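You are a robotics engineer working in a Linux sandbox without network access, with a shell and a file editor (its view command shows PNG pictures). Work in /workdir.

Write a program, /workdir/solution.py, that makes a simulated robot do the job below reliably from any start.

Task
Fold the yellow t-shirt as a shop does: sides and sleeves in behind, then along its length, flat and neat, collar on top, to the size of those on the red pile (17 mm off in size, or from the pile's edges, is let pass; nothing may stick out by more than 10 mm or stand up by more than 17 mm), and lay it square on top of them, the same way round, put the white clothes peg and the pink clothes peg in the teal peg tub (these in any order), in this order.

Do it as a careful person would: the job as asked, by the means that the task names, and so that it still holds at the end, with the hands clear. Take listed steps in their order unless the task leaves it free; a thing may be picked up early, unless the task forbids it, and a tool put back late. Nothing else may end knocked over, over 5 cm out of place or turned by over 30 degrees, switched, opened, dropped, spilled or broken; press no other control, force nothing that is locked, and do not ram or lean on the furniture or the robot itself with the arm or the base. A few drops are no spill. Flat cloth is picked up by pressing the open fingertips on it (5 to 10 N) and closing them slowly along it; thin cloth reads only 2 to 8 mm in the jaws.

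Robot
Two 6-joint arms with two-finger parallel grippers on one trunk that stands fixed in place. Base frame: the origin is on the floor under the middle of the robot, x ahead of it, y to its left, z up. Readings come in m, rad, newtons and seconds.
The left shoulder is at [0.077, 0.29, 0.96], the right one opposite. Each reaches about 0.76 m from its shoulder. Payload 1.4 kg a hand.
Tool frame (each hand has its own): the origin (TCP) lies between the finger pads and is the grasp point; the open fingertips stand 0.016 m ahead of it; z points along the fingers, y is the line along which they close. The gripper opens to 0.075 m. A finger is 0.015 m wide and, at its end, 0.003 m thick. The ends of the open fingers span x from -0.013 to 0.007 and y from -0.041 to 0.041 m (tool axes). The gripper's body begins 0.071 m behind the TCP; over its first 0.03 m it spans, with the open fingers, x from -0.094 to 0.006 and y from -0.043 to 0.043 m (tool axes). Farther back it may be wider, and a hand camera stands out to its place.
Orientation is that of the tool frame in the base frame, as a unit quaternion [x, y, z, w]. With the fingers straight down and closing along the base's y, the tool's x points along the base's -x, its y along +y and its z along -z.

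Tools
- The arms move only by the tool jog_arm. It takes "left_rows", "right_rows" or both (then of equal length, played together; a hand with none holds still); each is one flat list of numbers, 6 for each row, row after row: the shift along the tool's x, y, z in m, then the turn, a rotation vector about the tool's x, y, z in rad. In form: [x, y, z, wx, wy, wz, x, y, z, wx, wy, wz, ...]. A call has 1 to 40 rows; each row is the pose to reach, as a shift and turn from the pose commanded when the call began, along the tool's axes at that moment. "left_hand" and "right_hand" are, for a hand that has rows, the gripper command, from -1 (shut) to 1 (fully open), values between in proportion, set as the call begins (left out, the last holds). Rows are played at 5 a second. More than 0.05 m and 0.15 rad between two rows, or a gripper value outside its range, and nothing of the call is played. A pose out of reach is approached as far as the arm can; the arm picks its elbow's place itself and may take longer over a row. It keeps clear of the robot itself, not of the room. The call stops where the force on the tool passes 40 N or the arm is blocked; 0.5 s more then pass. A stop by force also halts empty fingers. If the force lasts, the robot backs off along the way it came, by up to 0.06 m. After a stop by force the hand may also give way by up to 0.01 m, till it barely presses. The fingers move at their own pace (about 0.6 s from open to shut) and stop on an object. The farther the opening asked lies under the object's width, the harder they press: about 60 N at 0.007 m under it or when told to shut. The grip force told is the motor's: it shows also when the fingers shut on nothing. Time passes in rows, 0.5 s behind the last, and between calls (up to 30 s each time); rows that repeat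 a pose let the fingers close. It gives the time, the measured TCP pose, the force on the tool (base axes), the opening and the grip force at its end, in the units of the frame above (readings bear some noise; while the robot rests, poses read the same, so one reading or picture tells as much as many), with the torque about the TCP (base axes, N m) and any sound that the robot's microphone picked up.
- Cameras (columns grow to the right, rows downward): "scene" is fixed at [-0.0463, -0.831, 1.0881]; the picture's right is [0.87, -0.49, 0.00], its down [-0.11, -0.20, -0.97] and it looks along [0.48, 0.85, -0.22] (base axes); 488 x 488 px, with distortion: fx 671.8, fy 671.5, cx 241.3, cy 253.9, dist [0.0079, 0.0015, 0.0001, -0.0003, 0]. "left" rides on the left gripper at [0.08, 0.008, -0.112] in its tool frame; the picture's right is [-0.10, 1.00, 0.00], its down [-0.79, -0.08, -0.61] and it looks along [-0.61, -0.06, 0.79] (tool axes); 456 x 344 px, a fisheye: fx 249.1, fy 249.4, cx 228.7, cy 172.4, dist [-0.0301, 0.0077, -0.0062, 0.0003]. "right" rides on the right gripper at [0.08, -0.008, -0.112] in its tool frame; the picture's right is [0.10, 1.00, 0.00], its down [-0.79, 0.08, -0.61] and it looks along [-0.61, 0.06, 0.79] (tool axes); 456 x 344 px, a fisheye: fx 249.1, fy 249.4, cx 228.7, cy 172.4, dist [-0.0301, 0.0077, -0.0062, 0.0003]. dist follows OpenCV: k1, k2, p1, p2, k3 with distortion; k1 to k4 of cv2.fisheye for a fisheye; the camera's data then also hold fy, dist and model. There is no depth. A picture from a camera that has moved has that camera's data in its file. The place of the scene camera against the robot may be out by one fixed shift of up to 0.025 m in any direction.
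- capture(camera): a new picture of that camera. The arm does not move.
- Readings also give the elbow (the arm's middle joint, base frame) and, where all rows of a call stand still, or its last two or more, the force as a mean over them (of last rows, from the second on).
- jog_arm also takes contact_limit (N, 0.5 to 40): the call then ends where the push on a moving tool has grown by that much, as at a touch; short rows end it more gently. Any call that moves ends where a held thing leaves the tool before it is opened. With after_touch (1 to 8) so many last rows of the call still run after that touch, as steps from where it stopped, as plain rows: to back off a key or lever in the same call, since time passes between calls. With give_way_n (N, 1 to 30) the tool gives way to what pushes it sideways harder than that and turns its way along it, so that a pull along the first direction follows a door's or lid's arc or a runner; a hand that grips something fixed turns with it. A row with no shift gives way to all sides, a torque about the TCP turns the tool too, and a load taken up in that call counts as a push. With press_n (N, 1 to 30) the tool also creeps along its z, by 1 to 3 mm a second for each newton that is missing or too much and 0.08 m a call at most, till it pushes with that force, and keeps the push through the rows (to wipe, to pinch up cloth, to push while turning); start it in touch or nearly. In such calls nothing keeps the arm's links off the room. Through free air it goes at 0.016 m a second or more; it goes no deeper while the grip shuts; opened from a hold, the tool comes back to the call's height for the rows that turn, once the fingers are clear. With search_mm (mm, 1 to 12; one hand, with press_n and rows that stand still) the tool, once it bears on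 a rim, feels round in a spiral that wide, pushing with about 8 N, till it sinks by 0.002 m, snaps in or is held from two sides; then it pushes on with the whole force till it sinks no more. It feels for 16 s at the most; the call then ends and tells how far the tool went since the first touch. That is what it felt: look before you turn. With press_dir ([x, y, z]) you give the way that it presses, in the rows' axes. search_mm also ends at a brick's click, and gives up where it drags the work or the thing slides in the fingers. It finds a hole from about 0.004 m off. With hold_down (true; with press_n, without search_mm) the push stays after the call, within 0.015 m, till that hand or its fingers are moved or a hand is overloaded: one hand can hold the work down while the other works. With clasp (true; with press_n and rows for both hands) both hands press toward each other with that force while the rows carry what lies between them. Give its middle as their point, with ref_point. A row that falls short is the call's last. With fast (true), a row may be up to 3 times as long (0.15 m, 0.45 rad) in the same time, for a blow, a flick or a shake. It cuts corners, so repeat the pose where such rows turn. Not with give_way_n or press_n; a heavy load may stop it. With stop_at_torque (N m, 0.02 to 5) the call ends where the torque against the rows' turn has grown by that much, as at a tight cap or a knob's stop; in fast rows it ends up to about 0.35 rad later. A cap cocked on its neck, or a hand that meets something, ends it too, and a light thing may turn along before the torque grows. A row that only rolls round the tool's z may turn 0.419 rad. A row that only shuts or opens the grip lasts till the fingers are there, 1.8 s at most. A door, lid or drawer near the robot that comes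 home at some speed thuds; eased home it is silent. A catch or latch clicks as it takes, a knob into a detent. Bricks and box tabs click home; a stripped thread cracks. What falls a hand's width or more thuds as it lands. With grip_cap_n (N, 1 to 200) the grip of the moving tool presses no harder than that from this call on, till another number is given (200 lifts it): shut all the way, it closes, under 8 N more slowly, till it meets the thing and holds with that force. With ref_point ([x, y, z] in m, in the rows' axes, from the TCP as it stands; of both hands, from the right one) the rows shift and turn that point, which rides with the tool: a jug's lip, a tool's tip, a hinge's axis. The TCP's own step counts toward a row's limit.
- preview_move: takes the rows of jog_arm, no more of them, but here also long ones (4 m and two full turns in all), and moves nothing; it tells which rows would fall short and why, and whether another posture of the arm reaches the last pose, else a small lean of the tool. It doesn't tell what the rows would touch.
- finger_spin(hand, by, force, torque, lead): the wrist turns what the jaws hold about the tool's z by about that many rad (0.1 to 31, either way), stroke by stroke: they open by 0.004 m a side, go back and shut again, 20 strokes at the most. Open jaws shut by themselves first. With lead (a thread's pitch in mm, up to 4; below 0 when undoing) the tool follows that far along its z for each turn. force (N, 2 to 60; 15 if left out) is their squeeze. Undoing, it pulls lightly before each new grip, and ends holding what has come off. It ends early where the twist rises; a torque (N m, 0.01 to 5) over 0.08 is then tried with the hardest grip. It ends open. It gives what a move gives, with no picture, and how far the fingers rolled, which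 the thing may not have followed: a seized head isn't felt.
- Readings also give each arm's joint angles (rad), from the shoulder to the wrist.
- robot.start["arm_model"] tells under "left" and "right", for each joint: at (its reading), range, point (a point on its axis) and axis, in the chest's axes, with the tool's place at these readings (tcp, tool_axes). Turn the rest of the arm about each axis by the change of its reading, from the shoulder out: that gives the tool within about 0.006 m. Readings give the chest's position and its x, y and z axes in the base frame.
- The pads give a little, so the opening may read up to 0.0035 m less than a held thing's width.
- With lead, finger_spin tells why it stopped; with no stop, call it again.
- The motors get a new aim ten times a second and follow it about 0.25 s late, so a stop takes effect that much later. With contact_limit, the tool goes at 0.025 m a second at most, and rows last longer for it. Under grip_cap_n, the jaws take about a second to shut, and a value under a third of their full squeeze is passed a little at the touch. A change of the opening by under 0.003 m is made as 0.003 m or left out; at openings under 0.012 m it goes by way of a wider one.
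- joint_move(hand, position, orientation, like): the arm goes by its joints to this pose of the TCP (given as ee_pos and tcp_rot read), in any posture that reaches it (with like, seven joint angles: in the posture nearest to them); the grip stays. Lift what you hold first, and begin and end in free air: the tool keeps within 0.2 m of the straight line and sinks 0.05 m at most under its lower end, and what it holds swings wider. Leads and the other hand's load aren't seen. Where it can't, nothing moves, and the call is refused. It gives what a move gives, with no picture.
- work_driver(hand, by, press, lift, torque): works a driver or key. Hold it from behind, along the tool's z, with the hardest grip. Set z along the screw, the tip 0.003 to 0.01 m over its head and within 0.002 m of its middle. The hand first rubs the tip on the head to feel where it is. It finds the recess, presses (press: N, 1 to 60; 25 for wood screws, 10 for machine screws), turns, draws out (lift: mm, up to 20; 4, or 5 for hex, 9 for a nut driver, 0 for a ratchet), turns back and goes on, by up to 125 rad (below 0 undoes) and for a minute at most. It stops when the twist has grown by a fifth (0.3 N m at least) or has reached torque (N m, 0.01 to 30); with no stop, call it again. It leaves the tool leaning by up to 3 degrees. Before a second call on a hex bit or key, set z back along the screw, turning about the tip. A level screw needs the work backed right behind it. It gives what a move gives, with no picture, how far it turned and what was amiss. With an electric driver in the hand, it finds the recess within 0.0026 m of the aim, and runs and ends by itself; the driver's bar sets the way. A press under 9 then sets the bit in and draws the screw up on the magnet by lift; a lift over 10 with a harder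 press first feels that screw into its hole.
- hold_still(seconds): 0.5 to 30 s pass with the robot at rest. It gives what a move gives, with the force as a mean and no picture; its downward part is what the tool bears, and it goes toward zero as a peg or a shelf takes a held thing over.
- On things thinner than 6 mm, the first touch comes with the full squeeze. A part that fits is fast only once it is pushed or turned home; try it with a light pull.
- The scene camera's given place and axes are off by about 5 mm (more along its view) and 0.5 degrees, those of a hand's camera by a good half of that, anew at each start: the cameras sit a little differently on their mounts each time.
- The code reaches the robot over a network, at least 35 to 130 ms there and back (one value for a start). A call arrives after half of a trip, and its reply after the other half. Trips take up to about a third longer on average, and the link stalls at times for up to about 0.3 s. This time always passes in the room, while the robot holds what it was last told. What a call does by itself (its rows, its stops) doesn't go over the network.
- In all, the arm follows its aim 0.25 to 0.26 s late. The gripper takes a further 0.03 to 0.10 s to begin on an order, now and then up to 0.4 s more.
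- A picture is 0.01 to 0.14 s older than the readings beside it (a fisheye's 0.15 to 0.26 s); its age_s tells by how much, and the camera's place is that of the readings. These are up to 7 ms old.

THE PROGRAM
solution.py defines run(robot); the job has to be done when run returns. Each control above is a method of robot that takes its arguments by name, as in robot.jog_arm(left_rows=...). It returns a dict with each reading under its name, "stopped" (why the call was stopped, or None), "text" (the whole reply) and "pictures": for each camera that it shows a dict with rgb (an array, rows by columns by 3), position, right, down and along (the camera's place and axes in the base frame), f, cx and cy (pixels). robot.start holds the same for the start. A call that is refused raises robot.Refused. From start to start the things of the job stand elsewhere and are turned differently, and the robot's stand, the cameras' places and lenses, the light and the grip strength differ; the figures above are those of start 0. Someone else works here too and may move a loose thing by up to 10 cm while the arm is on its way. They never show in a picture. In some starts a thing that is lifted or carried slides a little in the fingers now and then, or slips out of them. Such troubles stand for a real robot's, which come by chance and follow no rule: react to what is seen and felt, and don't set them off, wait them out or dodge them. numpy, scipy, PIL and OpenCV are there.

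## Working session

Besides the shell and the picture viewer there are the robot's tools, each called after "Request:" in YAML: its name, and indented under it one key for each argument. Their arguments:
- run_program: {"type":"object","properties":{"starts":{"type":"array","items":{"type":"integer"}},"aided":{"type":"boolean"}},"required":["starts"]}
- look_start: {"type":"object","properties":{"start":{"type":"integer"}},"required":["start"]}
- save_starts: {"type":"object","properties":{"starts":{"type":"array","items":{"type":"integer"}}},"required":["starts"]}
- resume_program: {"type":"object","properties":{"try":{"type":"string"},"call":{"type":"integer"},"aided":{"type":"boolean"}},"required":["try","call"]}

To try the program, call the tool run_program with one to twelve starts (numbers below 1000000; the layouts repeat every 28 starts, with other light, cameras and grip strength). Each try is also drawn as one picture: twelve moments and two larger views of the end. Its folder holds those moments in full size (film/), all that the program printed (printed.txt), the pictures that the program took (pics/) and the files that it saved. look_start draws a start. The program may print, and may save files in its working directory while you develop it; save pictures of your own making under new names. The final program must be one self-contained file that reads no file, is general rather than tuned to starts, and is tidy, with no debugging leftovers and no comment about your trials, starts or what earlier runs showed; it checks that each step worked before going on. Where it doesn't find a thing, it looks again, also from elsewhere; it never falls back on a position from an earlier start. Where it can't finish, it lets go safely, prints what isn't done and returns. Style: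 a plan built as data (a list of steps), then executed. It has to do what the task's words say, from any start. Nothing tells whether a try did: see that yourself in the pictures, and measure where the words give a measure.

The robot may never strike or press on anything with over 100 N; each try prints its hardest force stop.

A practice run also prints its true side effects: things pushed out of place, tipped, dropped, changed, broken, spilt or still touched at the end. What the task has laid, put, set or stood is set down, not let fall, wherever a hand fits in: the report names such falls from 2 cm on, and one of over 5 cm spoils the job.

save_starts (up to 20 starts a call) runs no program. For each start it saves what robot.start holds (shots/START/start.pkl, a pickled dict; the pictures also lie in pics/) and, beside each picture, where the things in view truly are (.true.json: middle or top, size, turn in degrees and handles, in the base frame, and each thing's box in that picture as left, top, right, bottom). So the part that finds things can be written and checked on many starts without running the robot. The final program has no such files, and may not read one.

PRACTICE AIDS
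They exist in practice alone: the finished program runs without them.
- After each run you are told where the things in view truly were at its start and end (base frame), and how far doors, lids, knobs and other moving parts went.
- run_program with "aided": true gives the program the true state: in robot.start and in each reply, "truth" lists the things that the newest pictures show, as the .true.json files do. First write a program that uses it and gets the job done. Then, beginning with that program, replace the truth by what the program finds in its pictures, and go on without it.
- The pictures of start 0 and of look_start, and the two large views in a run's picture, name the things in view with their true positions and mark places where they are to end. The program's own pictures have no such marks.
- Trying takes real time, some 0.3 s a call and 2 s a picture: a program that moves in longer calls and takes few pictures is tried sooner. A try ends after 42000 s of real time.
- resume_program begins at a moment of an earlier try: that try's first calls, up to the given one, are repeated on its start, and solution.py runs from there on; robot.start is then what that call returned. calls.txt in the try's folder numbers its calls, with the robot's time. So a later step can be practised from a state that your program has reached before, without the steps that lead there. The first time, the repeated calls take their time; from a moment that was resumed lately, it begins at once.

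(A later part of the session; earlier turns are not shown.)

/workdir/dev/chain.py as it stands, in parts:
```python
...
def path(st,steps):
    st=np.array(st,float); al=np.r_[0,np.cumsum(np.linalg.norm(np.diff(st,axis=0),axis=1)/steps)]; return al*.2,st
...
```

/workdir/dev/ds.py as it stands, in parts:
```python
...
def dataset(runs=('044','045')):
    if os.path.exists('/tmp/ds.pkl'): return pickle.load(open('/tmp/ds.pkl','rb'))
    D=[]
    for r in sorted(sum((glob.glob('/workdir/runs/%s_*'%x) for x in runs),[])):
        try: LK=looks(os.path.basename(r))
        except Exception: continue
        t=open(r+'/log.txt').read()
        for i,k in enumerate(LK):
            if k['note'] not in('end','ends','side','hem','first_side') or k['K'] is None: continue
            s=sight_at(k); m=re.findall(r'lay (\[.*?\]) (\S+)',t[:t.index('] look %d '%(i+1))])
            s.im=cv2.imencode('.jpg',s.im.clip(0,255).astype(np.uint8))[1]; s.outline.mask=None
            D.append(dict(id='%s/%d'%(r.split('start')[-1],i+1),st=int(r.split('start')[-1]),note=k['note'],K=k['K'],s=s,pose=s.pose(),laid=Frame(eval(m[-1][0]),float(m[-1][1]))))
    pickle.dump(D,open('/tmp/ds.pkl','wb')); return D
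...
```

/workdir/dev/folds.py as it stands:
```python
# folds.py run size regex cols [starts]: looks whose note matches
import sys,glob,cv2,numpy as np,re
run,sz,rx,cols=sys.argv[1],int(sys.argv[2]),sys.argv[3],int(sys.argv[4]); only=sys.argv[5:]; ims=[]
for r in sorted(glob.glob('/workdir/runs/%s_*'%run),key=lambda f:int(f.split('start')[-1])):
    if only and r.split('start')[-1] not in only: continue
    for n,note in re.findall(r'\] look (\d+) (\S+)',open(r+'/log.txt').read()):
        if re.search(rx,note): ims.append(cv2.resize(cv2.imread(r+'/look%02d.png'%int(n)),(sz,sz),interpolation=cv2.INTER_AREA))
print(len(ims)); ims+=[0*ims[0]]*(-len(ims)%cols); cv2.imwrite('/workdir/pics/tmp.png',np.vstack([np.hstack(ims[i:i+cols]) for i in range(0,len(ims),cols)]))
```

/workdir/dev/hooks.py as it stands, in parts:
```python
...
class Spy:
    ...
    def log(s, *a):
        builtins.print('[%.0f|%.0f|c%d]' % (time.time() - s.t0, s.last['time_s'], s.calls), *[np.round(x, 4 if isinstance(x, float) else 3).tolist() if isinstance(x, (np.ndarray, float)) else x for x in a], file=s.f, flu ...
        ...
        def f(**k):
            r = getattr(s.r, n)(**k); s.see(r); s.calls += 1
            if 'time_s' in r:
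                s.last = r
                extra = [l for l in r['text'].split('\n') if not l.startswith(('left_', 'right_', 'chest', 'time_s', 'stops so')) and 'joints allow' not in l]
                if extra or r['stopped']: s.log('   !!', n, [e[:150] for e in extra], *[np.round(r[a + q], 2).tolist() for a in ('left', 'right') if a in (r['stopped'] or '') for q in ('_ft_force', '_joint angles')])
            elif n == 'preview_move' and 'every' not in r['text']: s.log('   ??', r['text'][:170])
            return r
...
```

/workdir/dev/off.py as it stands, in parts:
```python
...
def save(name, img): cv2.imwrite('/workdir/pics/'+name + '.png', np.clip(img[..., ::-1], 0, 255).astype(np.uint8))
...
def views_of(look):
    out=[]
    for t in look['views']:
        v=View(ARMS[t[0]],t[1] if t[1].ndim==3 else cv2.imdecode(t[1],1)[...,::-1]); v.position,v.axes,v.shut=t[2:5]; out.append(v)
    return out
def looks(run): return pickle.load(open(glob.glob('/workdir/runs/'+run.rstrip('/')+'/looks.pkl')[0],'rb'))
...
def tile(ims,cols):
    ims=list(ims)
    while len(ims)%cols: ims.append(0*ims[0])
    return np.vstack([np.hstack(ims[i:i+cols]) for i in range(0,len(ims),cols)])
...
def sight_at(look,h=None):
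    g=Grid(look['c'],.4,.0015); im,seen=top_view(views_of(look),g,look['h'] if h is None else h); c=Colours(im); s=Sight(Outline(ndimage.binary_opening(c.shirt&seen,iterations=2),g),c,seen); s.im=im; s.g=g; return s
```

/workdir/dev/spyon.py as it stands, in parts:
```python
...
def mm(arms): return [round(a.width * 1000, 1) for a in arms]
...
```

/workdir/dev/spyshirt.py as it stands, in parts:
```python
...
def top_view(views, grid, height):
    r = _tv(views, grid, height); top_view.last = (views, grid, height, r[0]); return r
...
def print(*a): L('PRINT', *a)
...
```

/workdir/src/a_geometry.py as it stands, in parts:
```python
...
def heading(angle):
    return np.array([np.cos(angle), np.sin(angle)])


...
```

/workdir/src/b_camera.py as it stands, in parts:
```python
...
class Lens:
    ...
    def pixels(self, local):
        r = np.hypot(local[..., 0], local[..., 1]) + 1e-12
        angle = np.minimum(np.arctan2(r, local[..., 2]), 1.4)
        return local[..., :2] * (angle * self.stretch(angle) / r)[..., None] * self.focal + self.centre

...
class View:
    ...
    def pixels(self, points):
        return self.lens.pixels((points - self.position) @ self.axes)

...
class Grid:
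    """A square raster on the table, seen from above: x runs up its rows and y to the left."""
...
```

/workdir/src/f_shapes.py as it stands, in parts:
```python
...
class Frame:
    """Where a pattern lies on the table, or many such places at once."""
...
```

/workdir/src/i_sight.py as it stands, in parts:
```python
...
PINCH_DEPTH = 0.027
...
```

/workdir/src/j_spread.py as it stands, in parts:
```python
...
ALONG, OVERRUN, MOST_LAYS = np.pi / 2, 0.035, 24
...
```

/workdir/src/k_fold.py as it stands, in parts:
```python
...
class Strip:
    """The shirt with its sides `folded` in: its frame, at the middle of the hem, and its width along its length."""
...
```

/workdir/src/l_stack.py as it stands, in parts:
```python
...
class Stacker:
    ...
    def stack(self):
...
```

View /workdir/pics/tmp.png

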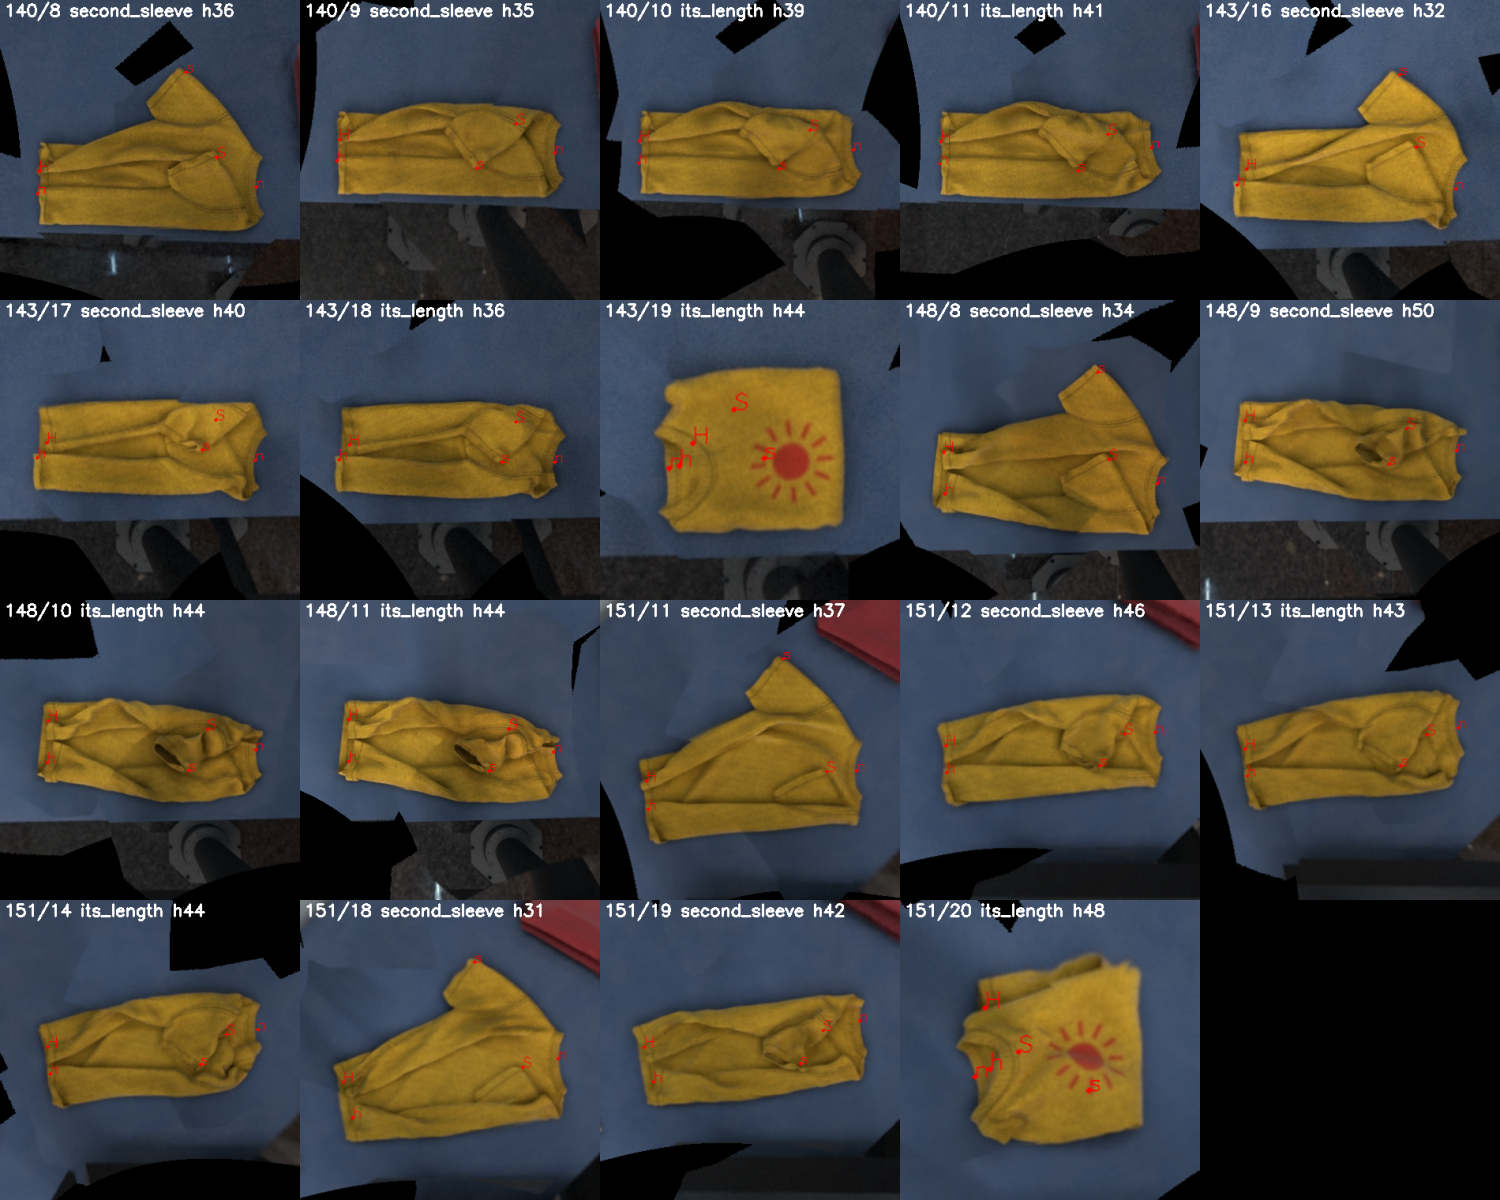

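```bash
cd /workdir && for r in runs/047_* runs/046_* runs/045_*; do grep -B3 'pinch False' $r/log.txt | grep 'open from' | sed "s/^/${r#*start} /"; done | cut -c1-80; echo; cat runs/047_*/log.txt | awk '/STEP/{s=$3" "$4" "$5" "$6" "$7} /try/{t=$3} /follow/{print s, (s~/spread/?t:""), $3, $4, $5}' | sed 's/\[\[.*//' | sort | awk '{k=$1$2$3$4$5; sub(/True|False.*/,"",k); a[$1" "$2" "$3" "$4" "($5~/True|False/?"":$5)]=a[$1" "$2" "$3" "$4" "($5~/True|False/?"":$5)]" "$(NF-1)$NF} END{for(k in a) print k": "a[k]}' | sed 's/True//g' | cut -c1-420
```

```text
140 [1334|438|c280]   open from [1.5, 2.5]
140 [1428|462|c299]   open from [1.5, 2.2]
140 [1519|485|c316]   open from [1.5, 1.8]
143 [2422|694|c411]   open from [3.2, 1.6]
146 [1502|441|c283]   open from [0.0]
147 [105|119|c106]   open from [0.0]
148 [1276|449|c277]   open from [0.0, 2.2]
148 [1361|472|c293]   open from [0.0, 0.0]
148 [1441|494|c309]   open from [0.0, 0.0]
149 [1487|438|c263]   open from [2.7, 0.0]
151 [1746|481|c314]   open from [0.0, 2.7]
151 [1827|501|c330]   open from [1.4, 2.9]
119 [700|248|c176]   open from [0.0, 2.4]
123 [2207|549|c342]   open from [2.7, 0.0]
123 [3017|655|c413]   open from [0.0]
123 [3077|680|c428]   open from [0.0]
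123 [3134|701|c441]   open from [0.0]
123 [3197|725|c456]   open from [0.0]
123 [3254|746|c469]   open from [0.0]
123 [3313|766|c482]   open from [0.0]
127 [2152|509|c320]   open from [3.4, 0.0]
127 [2385|560|c351]   open from [3.4, 0.0]
127 [3437|762|c461]   open from [0.0]
128 [821|295|c207]   open from [2.0, 0.6]
100 [207|144|c123]   open from [0.0]
90 [202|140|c121]   open from [0.0]
90 [582|213|c166]   open from [0.0]
97 [208|135|c121]   open from [0.0]

spread the shirt hem :  [1.8,2.5] [1.9,2.9] [2.1,2.5] [2.2,2.5] [2.2,2.5] [2.4,2.9] [2.4,3.0] [2.6,2.3] [2.6,2.4] [2.7,3.1]
spread the shirt end :  [1.6] [2.0] [2.1] [2.1] [2.1] [2.2] [2.3] [2.4] [2.4] [2.4] [2.4] [2.4] [2.4] [2.5] [2.5] [2.6] [2.7] [2.7] [2.7] [2.7] [2.8] [2.8] [2.9] [2.9] [2.9] [2.9] [3.0] [3.0] [3.0] [3.0] [3.0] [3.2] [3.2] [3.4]
move the white peg aside:  [17.8] [17.9] [17.9] [17.9] [18.0] [18.0] [18.0] [18.0] [18.0] [18.1] [18.1] [18.1] [18.2] [18.2] [18.2] [18.2] [18.2] [18.3] [18.3] [18.3] [18.3] [18.5] [18.6] [18.6]
fold it along its length:  [1.8,3.8] [1.6,2.9] [2.0,2.0] [2.1,2.4] [2.2,2.7] [2.3,2.3] [2.3,2.6] [2.6,2.2] [2.9,4.3]
fold in the second sleeve:  [1.3] [1.6] [1.8] [1.9] [1.9] [2.0] [2.0] [2.2] [2.2] [2.6] [2.7] [2.8] [2.9]
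spread the shirt ends :  [1.8,2.9] [2.0,2.4] [2.0,2.6] [2.1,2.5] [2.3,3.0] [2.4,2.4] [2.4,2.4] [2.4,2.4] [2.4,4.0] [2.5,2.0] [2.6,2.1] [2.6,2.6] [2.7,2.2] [2.7,2.4] [2.7,3.0] [2.7,3.0] [2.7,3.6] [2.9,2.2] [2.9,3.1] [2.9,3.3] [3.0,2.7] [3.0,2.7] [3.0,3.8] [3.2,2.8] [3.2,4.0] [3.4,2.5] [3.6,2.9]
put the pink peg in:  [18.0] [18.0] [18.6] [18.6]
fold in the second side:  [1.8] [2.0] [2.0] [2.1] [2.2] [2.4] [2.4] [2.4] [2.9] [3.0] [3.0] [3.3] [3.4]
fold in the first side:  [2.1,2.1] [2.2,2.4] [2.2,2.4] [2.2,2.5] [2.5,1.8] [2.6,2.2] [2.6,2.2] [2.6,2.3] [2.7,2.2] [2.7,2.5] [2.8,2.0] [2.9,1.9] [2.9,2.1] [2.9,2.2] [2.9,2.4] [3.1,2.2] [3.2,2.0] [3.3,2.2] [3.3,2.4] [3.3,3.0]
put the white peg in:  [18.0] [18.0] [18.3] [18.3] [18.4] [18.4]
lay it on the pile:  [6.8] [6.8] [6.8] [6.8] [7.5] [7.5] [7.5] [7.5] [7.5] [7.6] [7.6] [7.6] [7.6] [7.6] [7.6] [7.6] [7.6] [7.6] [7.6] [7.6] [7.6] [7.6] [7.7] [7.7] [7.7] [7.7] [7.7] [7.8] [7.8] [7.8] [7.8] [7.8] [8.3] [8.3] [8.3] [8.3] [8.3]
move the pink peg aside:  [17.8] [17.8] [18.0] [18.0] [18.0] [18.1] [18.1] [18.1] [18.2] [18.2] [18.2] [18.2] [18.3] [18.3] [18.4] [18.4] [18.4] [18.4]
spread the shirt side :  [1.8,2.2] [1.8,2.5] [1.8,2.5] [1.8,2.6] [1.8,2.9] [1.9,2.5] [2.0,3.2] [2.0,3.3] [2.1,1.8] [2.1,2.6] [2.1,2.9] [2.2,1.9] [2.2,2.1] [2.2,2.2] [2.2,2.2] [2.2,2.4] [2.2,2.6] [2.3,2.9] [2.4,1.9] [2.4,2.2] [2.4,3.2] [2.4,3.2] [2.5,2.2] [2.5,2.5] [2.7,2.7] [2.7,2.9] [2.9,3.1] [3.0,1.8] [3.0,2.4] [3.0,2.7] [3.0,3.3] [3.0,3.4] [3.2,2.6] [3.3,2.4] [3.3,3.3] [3.4,2.4] [3.5,3.3] [3.8,2.2]
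spread the shirt middle :  [1.4] [3.1] [3.3] [4.9]
```

```bash
cd /workdir && cat dev/grips.py dev/off.py | head -60; sed -n '/STEP fold it along/,/STEP spread/p' runs/047_start148/log.txt | cut -c1-220 | head -24
```

```text
# grips.py size cols RUN_startS/look...: looks with the grips taken after them
exec(open('/workdir/dev/off.py').read())
import re
ims=[]; C={}
for a in sys.argv[3:]:
    r,n=a.split('/'); Ls=C.get(r) or C.setdefault(r,looks(r)); l=Ls[int(n)-1]; g=Grid(l['c'],.28,.56/int(sys.argv[1])); im=top_view(views_of(l),g,l['h'])[0].clip(0,255).astype(np.uint8).copy()
    t=open('/workdir/runs/%s/log.txt'%r).read().split('] look %s '%n)[1].split('] look ')[0]
    for m in re.findall(r'try \w+ (.*)',t)[-1:]:
        for p in re.findall(r'\[.*?\]',m): cv2.circle(im,tuple(g.pixels(np.array(eval(p))).astype(int)),4,(0,0,255),-1)
    cv2.putText(im,a.split('start')[1]+' '+l['note']+' '+' '.join(re.findall(r'pinch \w+ (\[.*?\])',t)),(4,16),0,.5,(255,255,255),1); ims.append(im)
save('tmp',tile(ims,int(sys.argv[2])))
# offline access to the sources and to saved looks
import glob,pickle,os,sys
exec(''.join(open(f).read() for f in sorted(glob.glob('/workdir/src/[a-y]_*.py'))))
def save(name, img): cv2.imwrite('/workdir/pics/'+name + '.png', np.clip(img[..., ::-1], 0, 255).astype(np.uint8))
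_S=pickle.load(open('/workdir/shots/0/start.pkl','rb'))
ARMS={s:Arm(s,_S) for s in ('left','right')}
def views_of(look):
    out=[]
    for t in look['views']:
        v=View(ARMS[t[0]],t[1] if t[1].ndim==3 else cv2.imdecode(t[1],1)[...,::-1]); v.position,v.axes,v.shut=t[2:5]; out.append(v)
    return out
def looks(run): return pickle.load(open(glob.glob('/workdir/runs/'+run.rstrip('/')+'/looks.pkl')[0],'rb'))
def survey_of(n):
    D=pickle.load(open('/workdir/dev/sv/%d.pkl'%n,'rb'))
    for s,e in zip(('left','right'),D['errors']): ARMS[s]=Arm(s,D['start']); ARMS[s].error=e
    return D
def tile(ims,cols):
    ims=list(ims)
    while len(ims)%cols: ims.append(0*ims[0])
    return np.vstack([np.hstack(ims[i:i+cols]) for i in range(0,len(ims),cols)])
class _Robot: start=_S
_RIG=[]
def scene_of(n):
    if not _RIG: _RIG.append(Rig(_Robot))
    sc=Scene(_RIG[0]); D = pickle.load(open('/workdir/dev/scene/%d.pkl' % n, 'rb')); sc.rig.left.error, sc.rig.right.error = D['errors']; sc.survey.table, sc.survey.places, sc.shirt = D['table'], D['places'], disc(D['heap'], .17)
    sc.pile = Frame(*D['pile']); sc.things = {k: Block(**b) for k, b in D['things'].items()}
    for a in sc.rig.arms: a.aim=a.rest_joints()
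    return sc
def draw_scene(sc,g):
    P=g.all_places(); im=np.zeros(P.shape[:2]+(3,),np.uint8); im[sc.survey.margin(P)>0]=(60,80,110)
    for k,b in list(sc.things.items())+[('t',TRUNK[0])]: im[b.gap(P)<0]={'pile':(190,50,50),'tub':(0,150,130)}.get(k,(130,130,130))
    for a in sc.rig.arms: cv2.circle(im,tuple(g.pixels(a.base).astype(int)),int(.65/g.cell),(0,160,0))
    return im
def sight_at(look,h=None):
    g=Grid(look['c'],.4,.0015); im,seen=top_view(views_of(look),g,look['h'] if h is None else h); c=Colours(im); s=Sight(Outline(ndimage.binary_opening(c.shirt&seen,iterations=2),g),c,seen); s.im=im; s.g=g; return s
[1230|439|c271] STEP fold it along its length
[1230|439|c271]   strip [[-73, -86, -88, -89, -88, -86], [78, 80, 86, 92, 90, 83]] 0.4311 collar [0.074, 0.077] hem [-0.067, 0.003] tip [-0.086, 0.355] [0.417, 0.477] 3.0442
[1232|442|c272]   course lr 45 432 2.9 
[1276|449|c277]   open from [0.0, 2.2]
[1301|453|c279]   pinch False [0.0, 0.0] [[8.0, 65.0, 112.0], [-17.0, -58.0, 111.0]]
[1301|453|c279] PRINT fold it along its length: the fingers did not get hold of the shirt
[1301|453|c279] STEP fold it along its length
[1309|462|c286] look 10 its_length 0.066 [0.393, 0.268] h44
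[1309|462|c287]   truth [[-198, -134], [-611, -72], [-624, -206], [-224, -247], [-208, -166], [-400, -163]]
[1309|462|c287]   strip [[-73, -88, -90, -90, -86, -80], [80, 80, 87, 93, 90, 76]] 0.4225 collar [-0.075, 0.073] hem [-0.066, 0.002] tip [-0.083, 0.318] [0.415, 0.471] 3.0309
[1311|464|c288]   course lr 44 371 0.5 
[1361|472|c293]   open from [0.0, 0.0]
[1387|476|c295]   pinch False [0.0, 0.0] [[11.0, 71.0, 110.0], [-20.0, -53.0, 111.0]]
[1387|476|c295] PRINT fold it along its length: the fingers did not get hold of the shirt
[1387|476|c295] STEP fold it along its length
[1394|484|c302] look 11 its_length 0.065 [0.39, 0.27] h44
[1395|484|c303]   truth [[-204, -147], [-611, -72], [-624, -206], [-225, -258], [-214, -172], [-401, -164]]
[1395|484|c303]   strip [[-72, -89, -91, -91, -87, -77], [82, 80, 87, 92, 88, 78]] 0.4227 collar [-0.074, 0.07] hem [-0.064, 0.0] tip [-0.084, 0.322] [0.419, 0.471] 3.001
[1396|487|c304]   course lr 43 360 0.6 
[1441|494|c309]   open from [0.0, 0.0]
[1466|498|c311]   pinch False [0.0, 0.0] [[15.0, 74.0, 107.0], [-21.0, -56.0, 110.0]]
[1466|498|c311] PRINT fold it along its length: the fingers did not get hold of the shirt
[1466|498|c311] STEP spread the shirt
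```

```bash
cd /workdir && cat > dev/corners.py <<'E'
# corners.py RUNS..: the shoulder pinches of the length fold
exec(open('/workdir/dev/off.py').read())
import re
ims=[]
for run in sys.argv[1:]:
  for r in sorted(glob.glob('/workdir/runs/%s_*'%run)):
    t=open(r+'/log.txt').read(); LK=None
    for m in re.finditer(r'STEP fold it along its length(.*?)open from (\[.*?\])',t,re.S):
        pre=t[:m.start()]+m.group(1).split('pinch')[0]; n=int(re.findall(r'\] look (\d+)',pre)[-1]); s=re.findall(r'strip .* (\[[^\[]*?\]) (\S+)\n',pre)[-1]
        LK=LK or looks(os.path.basename(r)); k=LK[n-1]; S=sight_at(k); st=Strip(S.outline,Frame(eval(s[0]),float(s[1])),(-1,1)); f=st.frame
        g=Grid(f(0,.36),.2,.0008); im=top_view(views_of(k),g,.008)[0].clip(0,255).astype(np.uint8); N=250
        u=np.linspace(-.12,.12,N); Q=np.stack(np.meshgrid(u,.36-u),-1); mm=np.float32(g.pixels(f(Q))); im=cv2.remap(im,mm[...,0],mm[...,1],1); px=lambda p:tuple((((np.array(p)-(0,.36))*[1,-1]+.12)/.24*N).astype(int).tolist())
        for side,edge in zip((-1,1),st.sides[-1]):
            x=edge-side*.023; top=st.points[abs(st.points[:,0]-x)<.004,1].max()-PINCH_DEPTH; p=np.array([x,top]); cv2.line(im,px(p),px(p-.046*heading(-ALONG-.7*side)),(0,0,255),2)
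        w=re.findall(r'pinch True (\[.*?\])',m.group(1)); cv2.putText(im,r.split('start')[1]+' '+(w[0] if w else 'MISS '+m.group(2)),(3,14),0,.45,(255,255,255)); ims.append(im)
save('tmp',tile(ims,6))
E
python3 dev/corners.py 047 046
```

```text
(no output)
```

View /workdir/pics/tmp.png

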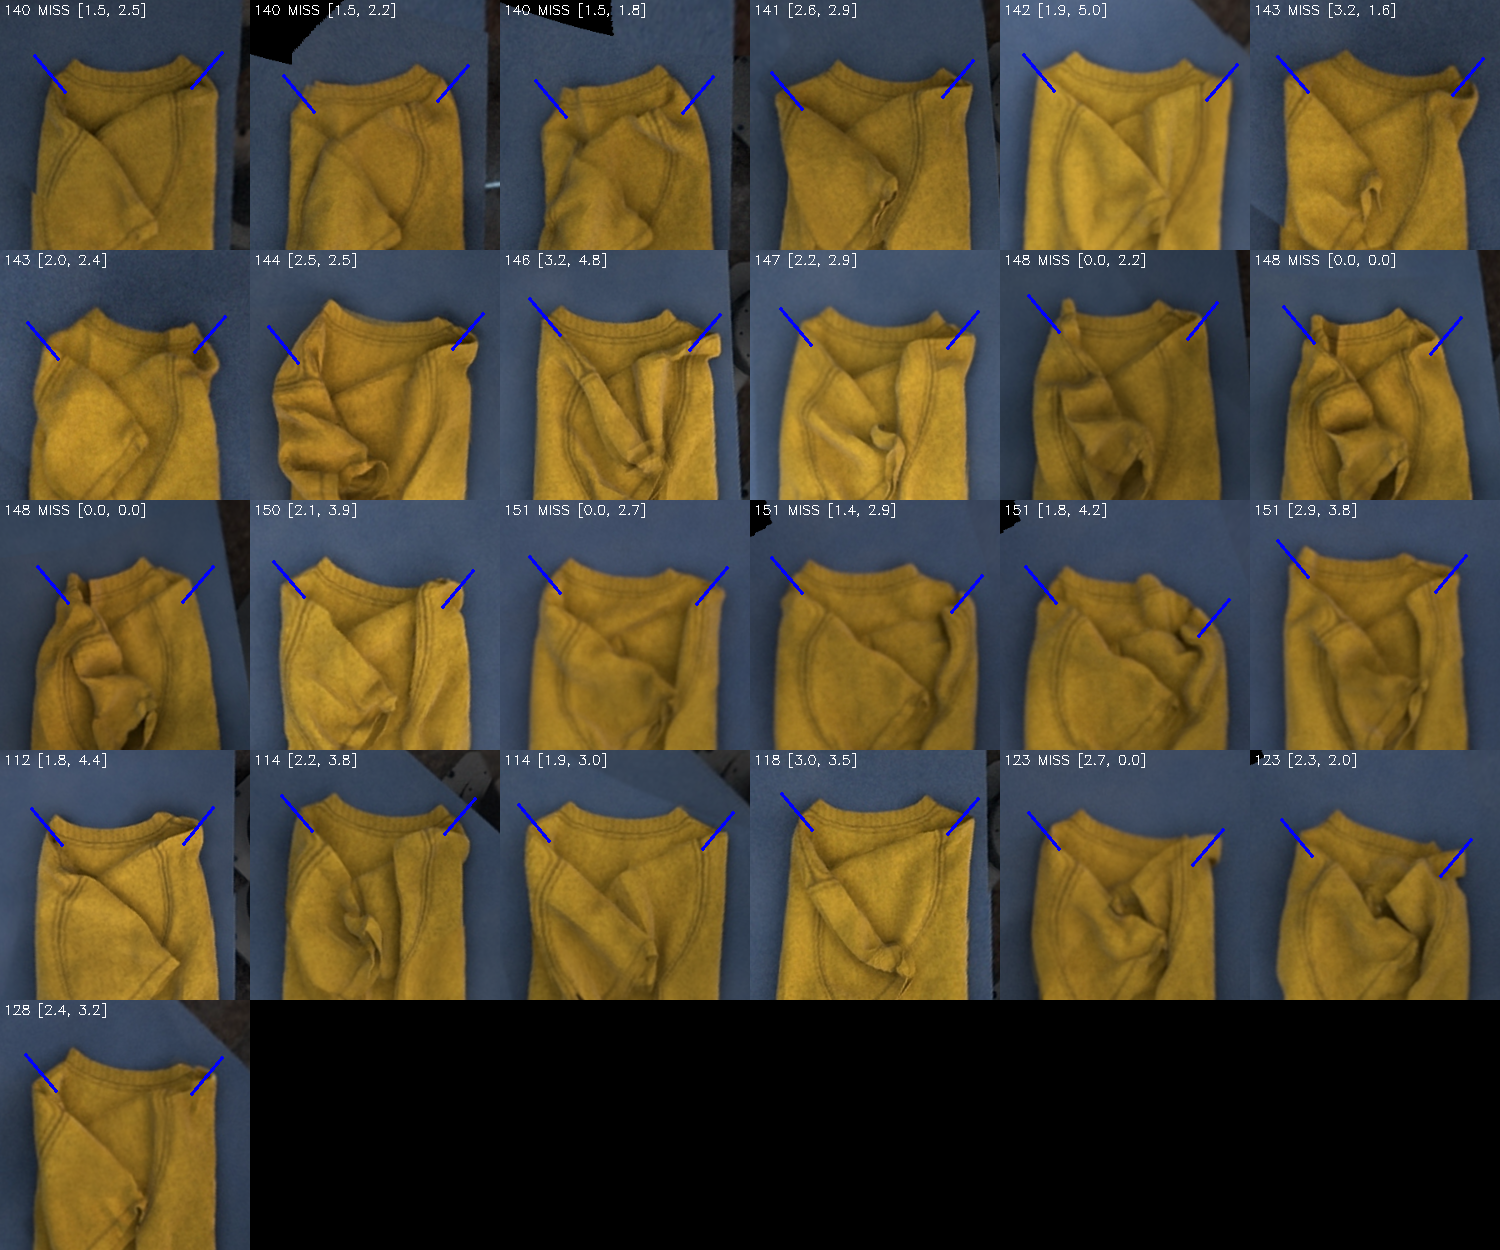

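```bash
cd /workdir && for r in runs/047_*; do awk -v r=${r#*start} '/STEP/{s=$6"_"$7; if($0~/length/)s="len"} /strip/&&(s=="first_side"||s=="len"){ $1="";$2=""; print r, s, $0} /packet/&&s=="len"{print r,$2,$3,$4}' $r/log.txt; done | sed 's/hem.*tip/tip/; s/\] \[[0-9., -]*\] [0-9.-]*$/]/; s/, /,/g' | cut -c1-170; python3 dev/folds.py 047 250 'first_side' 6
```

```text
140 first_side   [[-139,-144,-147,-194,-236,-198],[93,89,87,85,92,94]] 0.4271 collar [0.008,0.412] tip [-0.236,0.314]
140 len   [[-74,-80,-92,-89,-89,-81],[80,79,82,84,86,87]] 0.4254 collar [0.004,0.41] tip [-0.089,0.288]
140 len   [[-75,-84,-95,-87,-82,-81],[80,82,85,87,86,83]] 0.4165 collar [-0.006,0.398] tip [-0.081,0.357]
140 len   [[-76,-85,-98,-90,-76,-79],[81,84,85,85,83,78]] 0.4158 collar [-0.074,0.292] tip [-0.098,0.177]
141 first_side   [[-145,-146,-149,-186,-229,-187],[90,88,89,90,89,89]] 0.4225 collar [0.017,0.401] tip [-0.229,0.304]
141 len   [[-79,-90,-95,-95,-86,-93],[83,88,90,92,91,88]] 0.4197 collar [0.017,0.402] tip [-0.095,0.384]
141 packet [0.188,0.21]
142 first_side   [[-147,-159,-165,-216,-253,-203],[92,89,87,86,87,94]] 0.4208 collar [-0.002,0.406] tip [-0.253,0.3]
142 len   [[-83,-92,-97,-98,-95,-90],[90,91,90,91,95,102]] 0.4285 collar [0.005,0.41] tip [-0.09,0.35]
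142 packet [0.203,0.233]
143 first_side   [[-157,-156,-154,-151,-220,-210],[88,89,89,90,87,102]] 0.4327 collar [0.021,0.409] tip [-0.23,0.337]
143 len   [[-81,-86,-88,-92,-84,-87],[82,85,87,89,87,97]] 0.4302 collar [0.021,0.409] tip [-0.087,0.399]
143 len   [[-82,-86,-88,-92,-89,-87],[82,86,89,91,89,90]] 0.4228 collar [0.016,0.402] tip [-0.088,0.341]
143 packet [0.192,0.221]
144 first_side   [[-162,-160,-159,-153,-224,-217],[86,90,90,90,86,99]] 0.4314 collar [0.018,0.409] tip [-0.233,0.334]
144 first_side   [[-163,-165,-165,-161,-236,-207],[88,89,89,89,88,94]] 0.431 collar [0.005,0.412] tip [-0.239,0.33]
144 len   [[-77,-79,-83,-82,-93,-96],[75,78,83,87,92,98]] 0.4313 collar [0.013,0.41] tip [-0.098,0.34]
144 packet [0.189,0.225]
146 first_side   [[-172,-174,-174,-193,-236,-197],[87,89,88,90,88,94]] 0.4269 collar [-0.002,0.41] tip [-0.236,0.3]
146 len   [[-89,-97,-94,-89,-85,-84],[95,93,90,89,87,85]] 0.4252 collar [-0.01,0.41] tip [-0.08,0.406]
146 packet [0.192,0.214]
147 first_side   [[-146,-150,-154,-202,-244,-208],[90,89,91,89,87,94]] 0.4251 collar [0.01,0.402] tip [-0.244,0.313]
147 len   [[-78,-84,-91,-92,-91,-84],[82,84,88,88,88,93]] 0.4231 collar [0.008,0.406] tip [-0.091,0.296]
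147 packet [0.19,0.227]
148 first_side   [[-143,-149,-152,-204,-236,-186],[89,86,90,94,91,84]] 0.4278 collar [-0.014,0.417] tip [-0.236,0.284]
148 len   [[-73,-86,-88,-89,-88,-86],[78,80,86,92,90,83]] 0.4311 collar [0.074,0.077] tip [-0.086,0.355]
148 len   [[-73,-88,-90,-90,-86,-80],[80,80,87,93,90,76]] 0.4225 collar [-0.075,0.073] tip [-0.083,0.318]
148 len   [[-72,-89,-91,-91,-87,-77],[82,80,87,92,88,78]] 0.4227 collar [-0.074,0.07] tip [-0.084,0.322]
150 first_side   [[-154,-151,-150,-187,-221,-176],[89,88,89,90,90,87]] 0.4234 collar [0.004,0.398] tip [-0.221,0.292]
150 len   [[-79,-86,-94,-86,-89,-90],[83,84,89,90,92,88]] 0.4239 collar [0.001,0.399] tip [-0.09,0.393]
150 packet [0.2,0.218]
151 first_side   [[-140,-146,-152,-204,-248,-201],[91,89,88,88,88,91]] 0.4224 collar [-0.001,0.404] tip [-0.248,0.304]
151 len   [[-77,-84,-92,-92,-91,-86],[83,85,86,88,89,92]] 0.4218 collar [-0.0,0.406] tip [-0.089,0.32]
151 len   [[-77,-84,-95,-96,-96,-93],[89,83,85,95,98,96]] 0.42 collar [-0.016,0.408] tip [-0.094,0.329]
151 len   [[-78,-86,-95,-97,-96,-88],[88,83,85,96,99,94]] 0.414 collar [-0.085,0.133] tip [-0.095,0.294]
151 first_side   [[-151,-158,-163,-217,-247,-192],[83,90,95,93,88,83]] 0.4244 collar [-0.017,0.409] tip [-0.247,0.286]
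151 len   [[-85,-91,-85,-85,-86,-87],[81,85,91,90,86,82]] 0.4329 collar [-0.016,0.42] tip [-0.082,0.408]
151 packet [0.205,0.211]
153 first_side   [[-155,-158,-156,-151,-222,-204],[88,88,89,89,85,101]] 0.4349 collar [0.024,0.411] tip [-0.229,0.338]
153 first_side   [[-148,-149,-147,-182,-228,-189],[88,87,89,91,88,96]] 0.4318 collar [0.016,0.412] tip [-0.228,0.313]
153 first_side   [[-144,-144,-140,-168,-213,-175],[91,89,89,89,84,105]] 0.4256 collar [0.038,0.401] tip [-0.213,0.312]
20
```

View /workdir/pics/tmp.png

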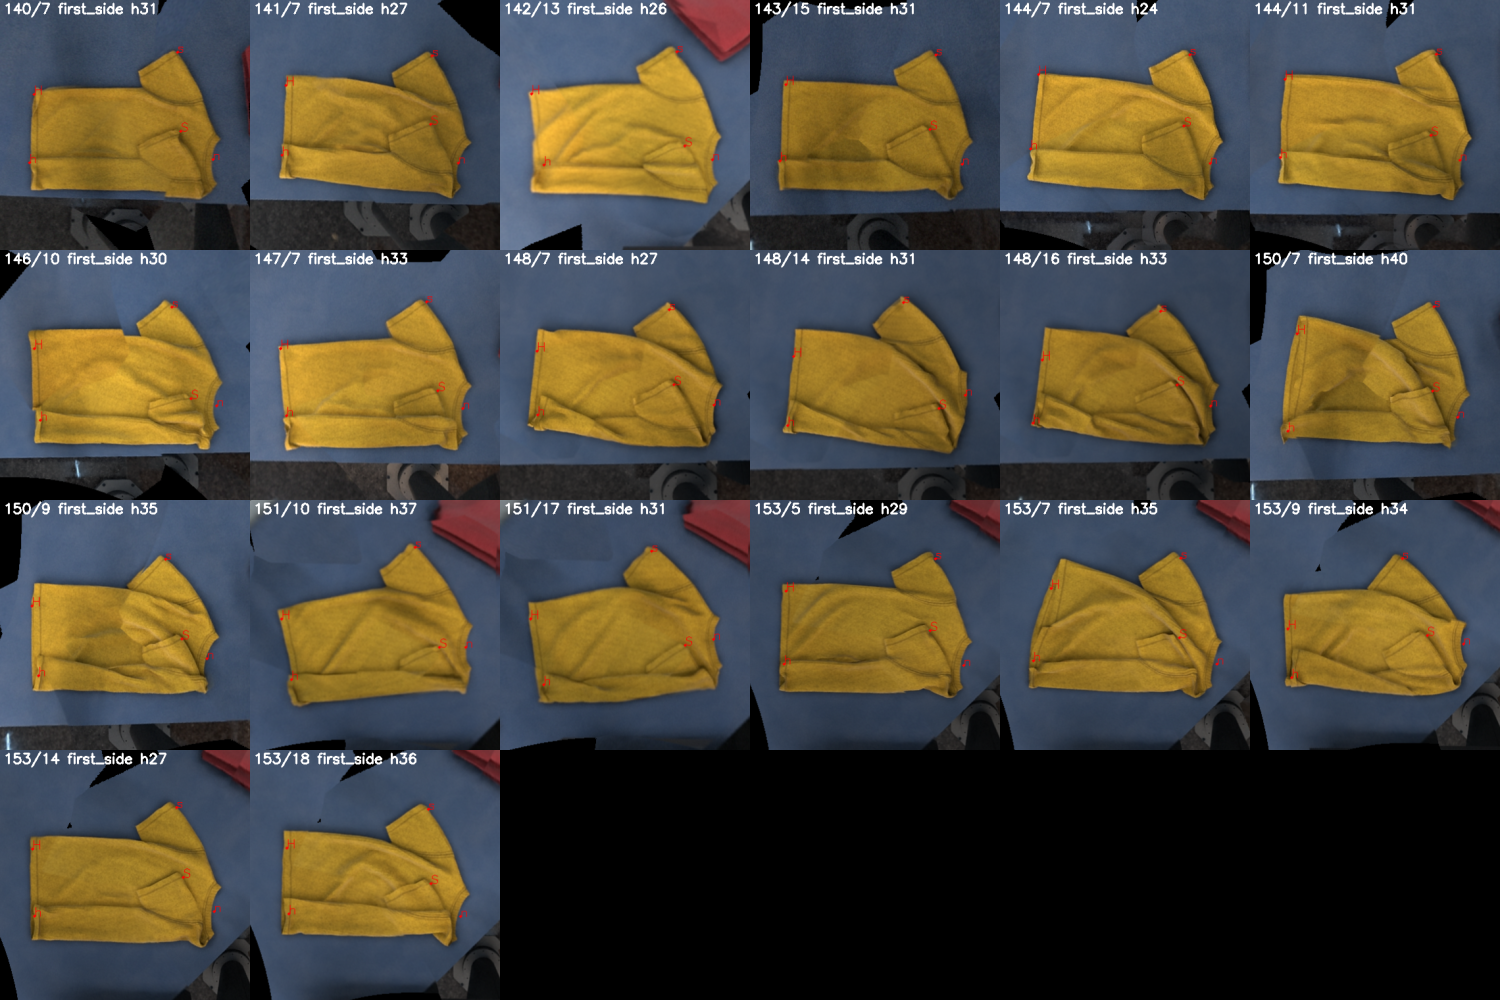

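```bash
cd /workdir && cat > dev/ends.py <<'E'
# ends.py RUN size: packet on the table, on the pile, side view
import sys,glob,cv2,numpy as np,re
sz=int(sys.argv[2]); ims=[]
for r in sorted(glob.glob('/workdir/runs/%s_*'%sys.argv[1])):
    t=open(r+'/log.txt').read()
    for m in re.finditer('RESULT',t):
        a=re.findall(r'\] look (\d+) its_length',t[:m.start()]); b=re.findall(r'\] look (\d+) ',t[:m.start()])[-1]
        for f in ['look%02d'%int(a[-1]),'look%02d'%int(b),'side%02d'%int(b)]:
            im=cv2.imread(r+'/'+f+'.png')
            if f[0]=='s':
                h=cv2.cvtColor(im,cv2.COLOR_BGR2HSV); k=cv2.erode(np.uint8((h[...,0]>18)&(h[...,0]<32)&(h[...,1]>140)),np.ones((7,7))); n,lab,st,c=cv2.connectedComponentsWithStats(k)
                if n>1: i=1+st[1:,4].argmax(); w=int(st[i,2]*1.4); im=cv2.getRectSubPix(im,(w,w),tuple(c[i].tolist()))
            ims.append(cv2.resize(im,(sz,sz),interpolation=cv2.INTER_CUBIC))
ims+=[0*ims[0]]*(-len(ims)%6); cv2.imwrite('/workdir/pics/tmp.png',np.vstack([np.hstack(ims[i:i+6]) for i in range(0,len(ims),6)]))
E
python3 dev/ends.py 047 280; python3 - <<'E'
import pickle
for s in (143,147):
    k=pickle.load(open('/workdir/runs/047_start%d/looks.pkl'%s,'rb'))[-1]; print(k['truth']['yellow t-shirt']); print(k['truth']['folded red t-shirt'])
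E
```

```text
{'name': 'yellow t-shirt', 'centre': [0.59, -0.293, 0.795], 'corners': [[0.516, -0.392, 0.796], [0.699, -0.369, 0.804], [0.666, -0.177, 0.799], [0.486, -0.223, 0.79]], 'top_z': 0.818, 'own_corners': [[0.694, -0.26, 0.787], [0.682, -0.293, 0.79], [0.598, -0.278, 0.787], [0.628, -0.338, 0.799]], 'lies_open': 0.27, 'neck': [0.692, -0.259, 0.799]}
{'name': 'folded red t-shirt', 'centre': [0.599, -0.29, 0.771], 'size': [0.189, 0.229, 0.021], 'yaw': -81.0, 'tilt': 0, 'foot_top_z': [0.761, 0.782]}
{'name': 'yellow t-shirt', 'centre': [0.582, -0.14, 0.795], 'corners': [[0.664, -0.249, 0.788], [0.713, -0.082, 0.801], [0.523, -0.029, 0.787], [0.456, -0.188, 0.801]], 'top_z': 0.819, 'own_corners': [[0.655, -0.161, 0.788], [0.635, -0.195, 0.79], [0.564, -0.132, 0.787], [0.639, -0.19, 0.797]], 'lies_open': 0.28, 'neck': [0.693, -0.169, 0.783]}
{'name': 'folded red t-shirt', 'centre': [0.576, -0.148, 0.771], 'size': [0.189, 0.229, 0.021], 'yaw': -123.0, 'tilt': 0, 'foot_top_z': [0.761, 0.782]}
```

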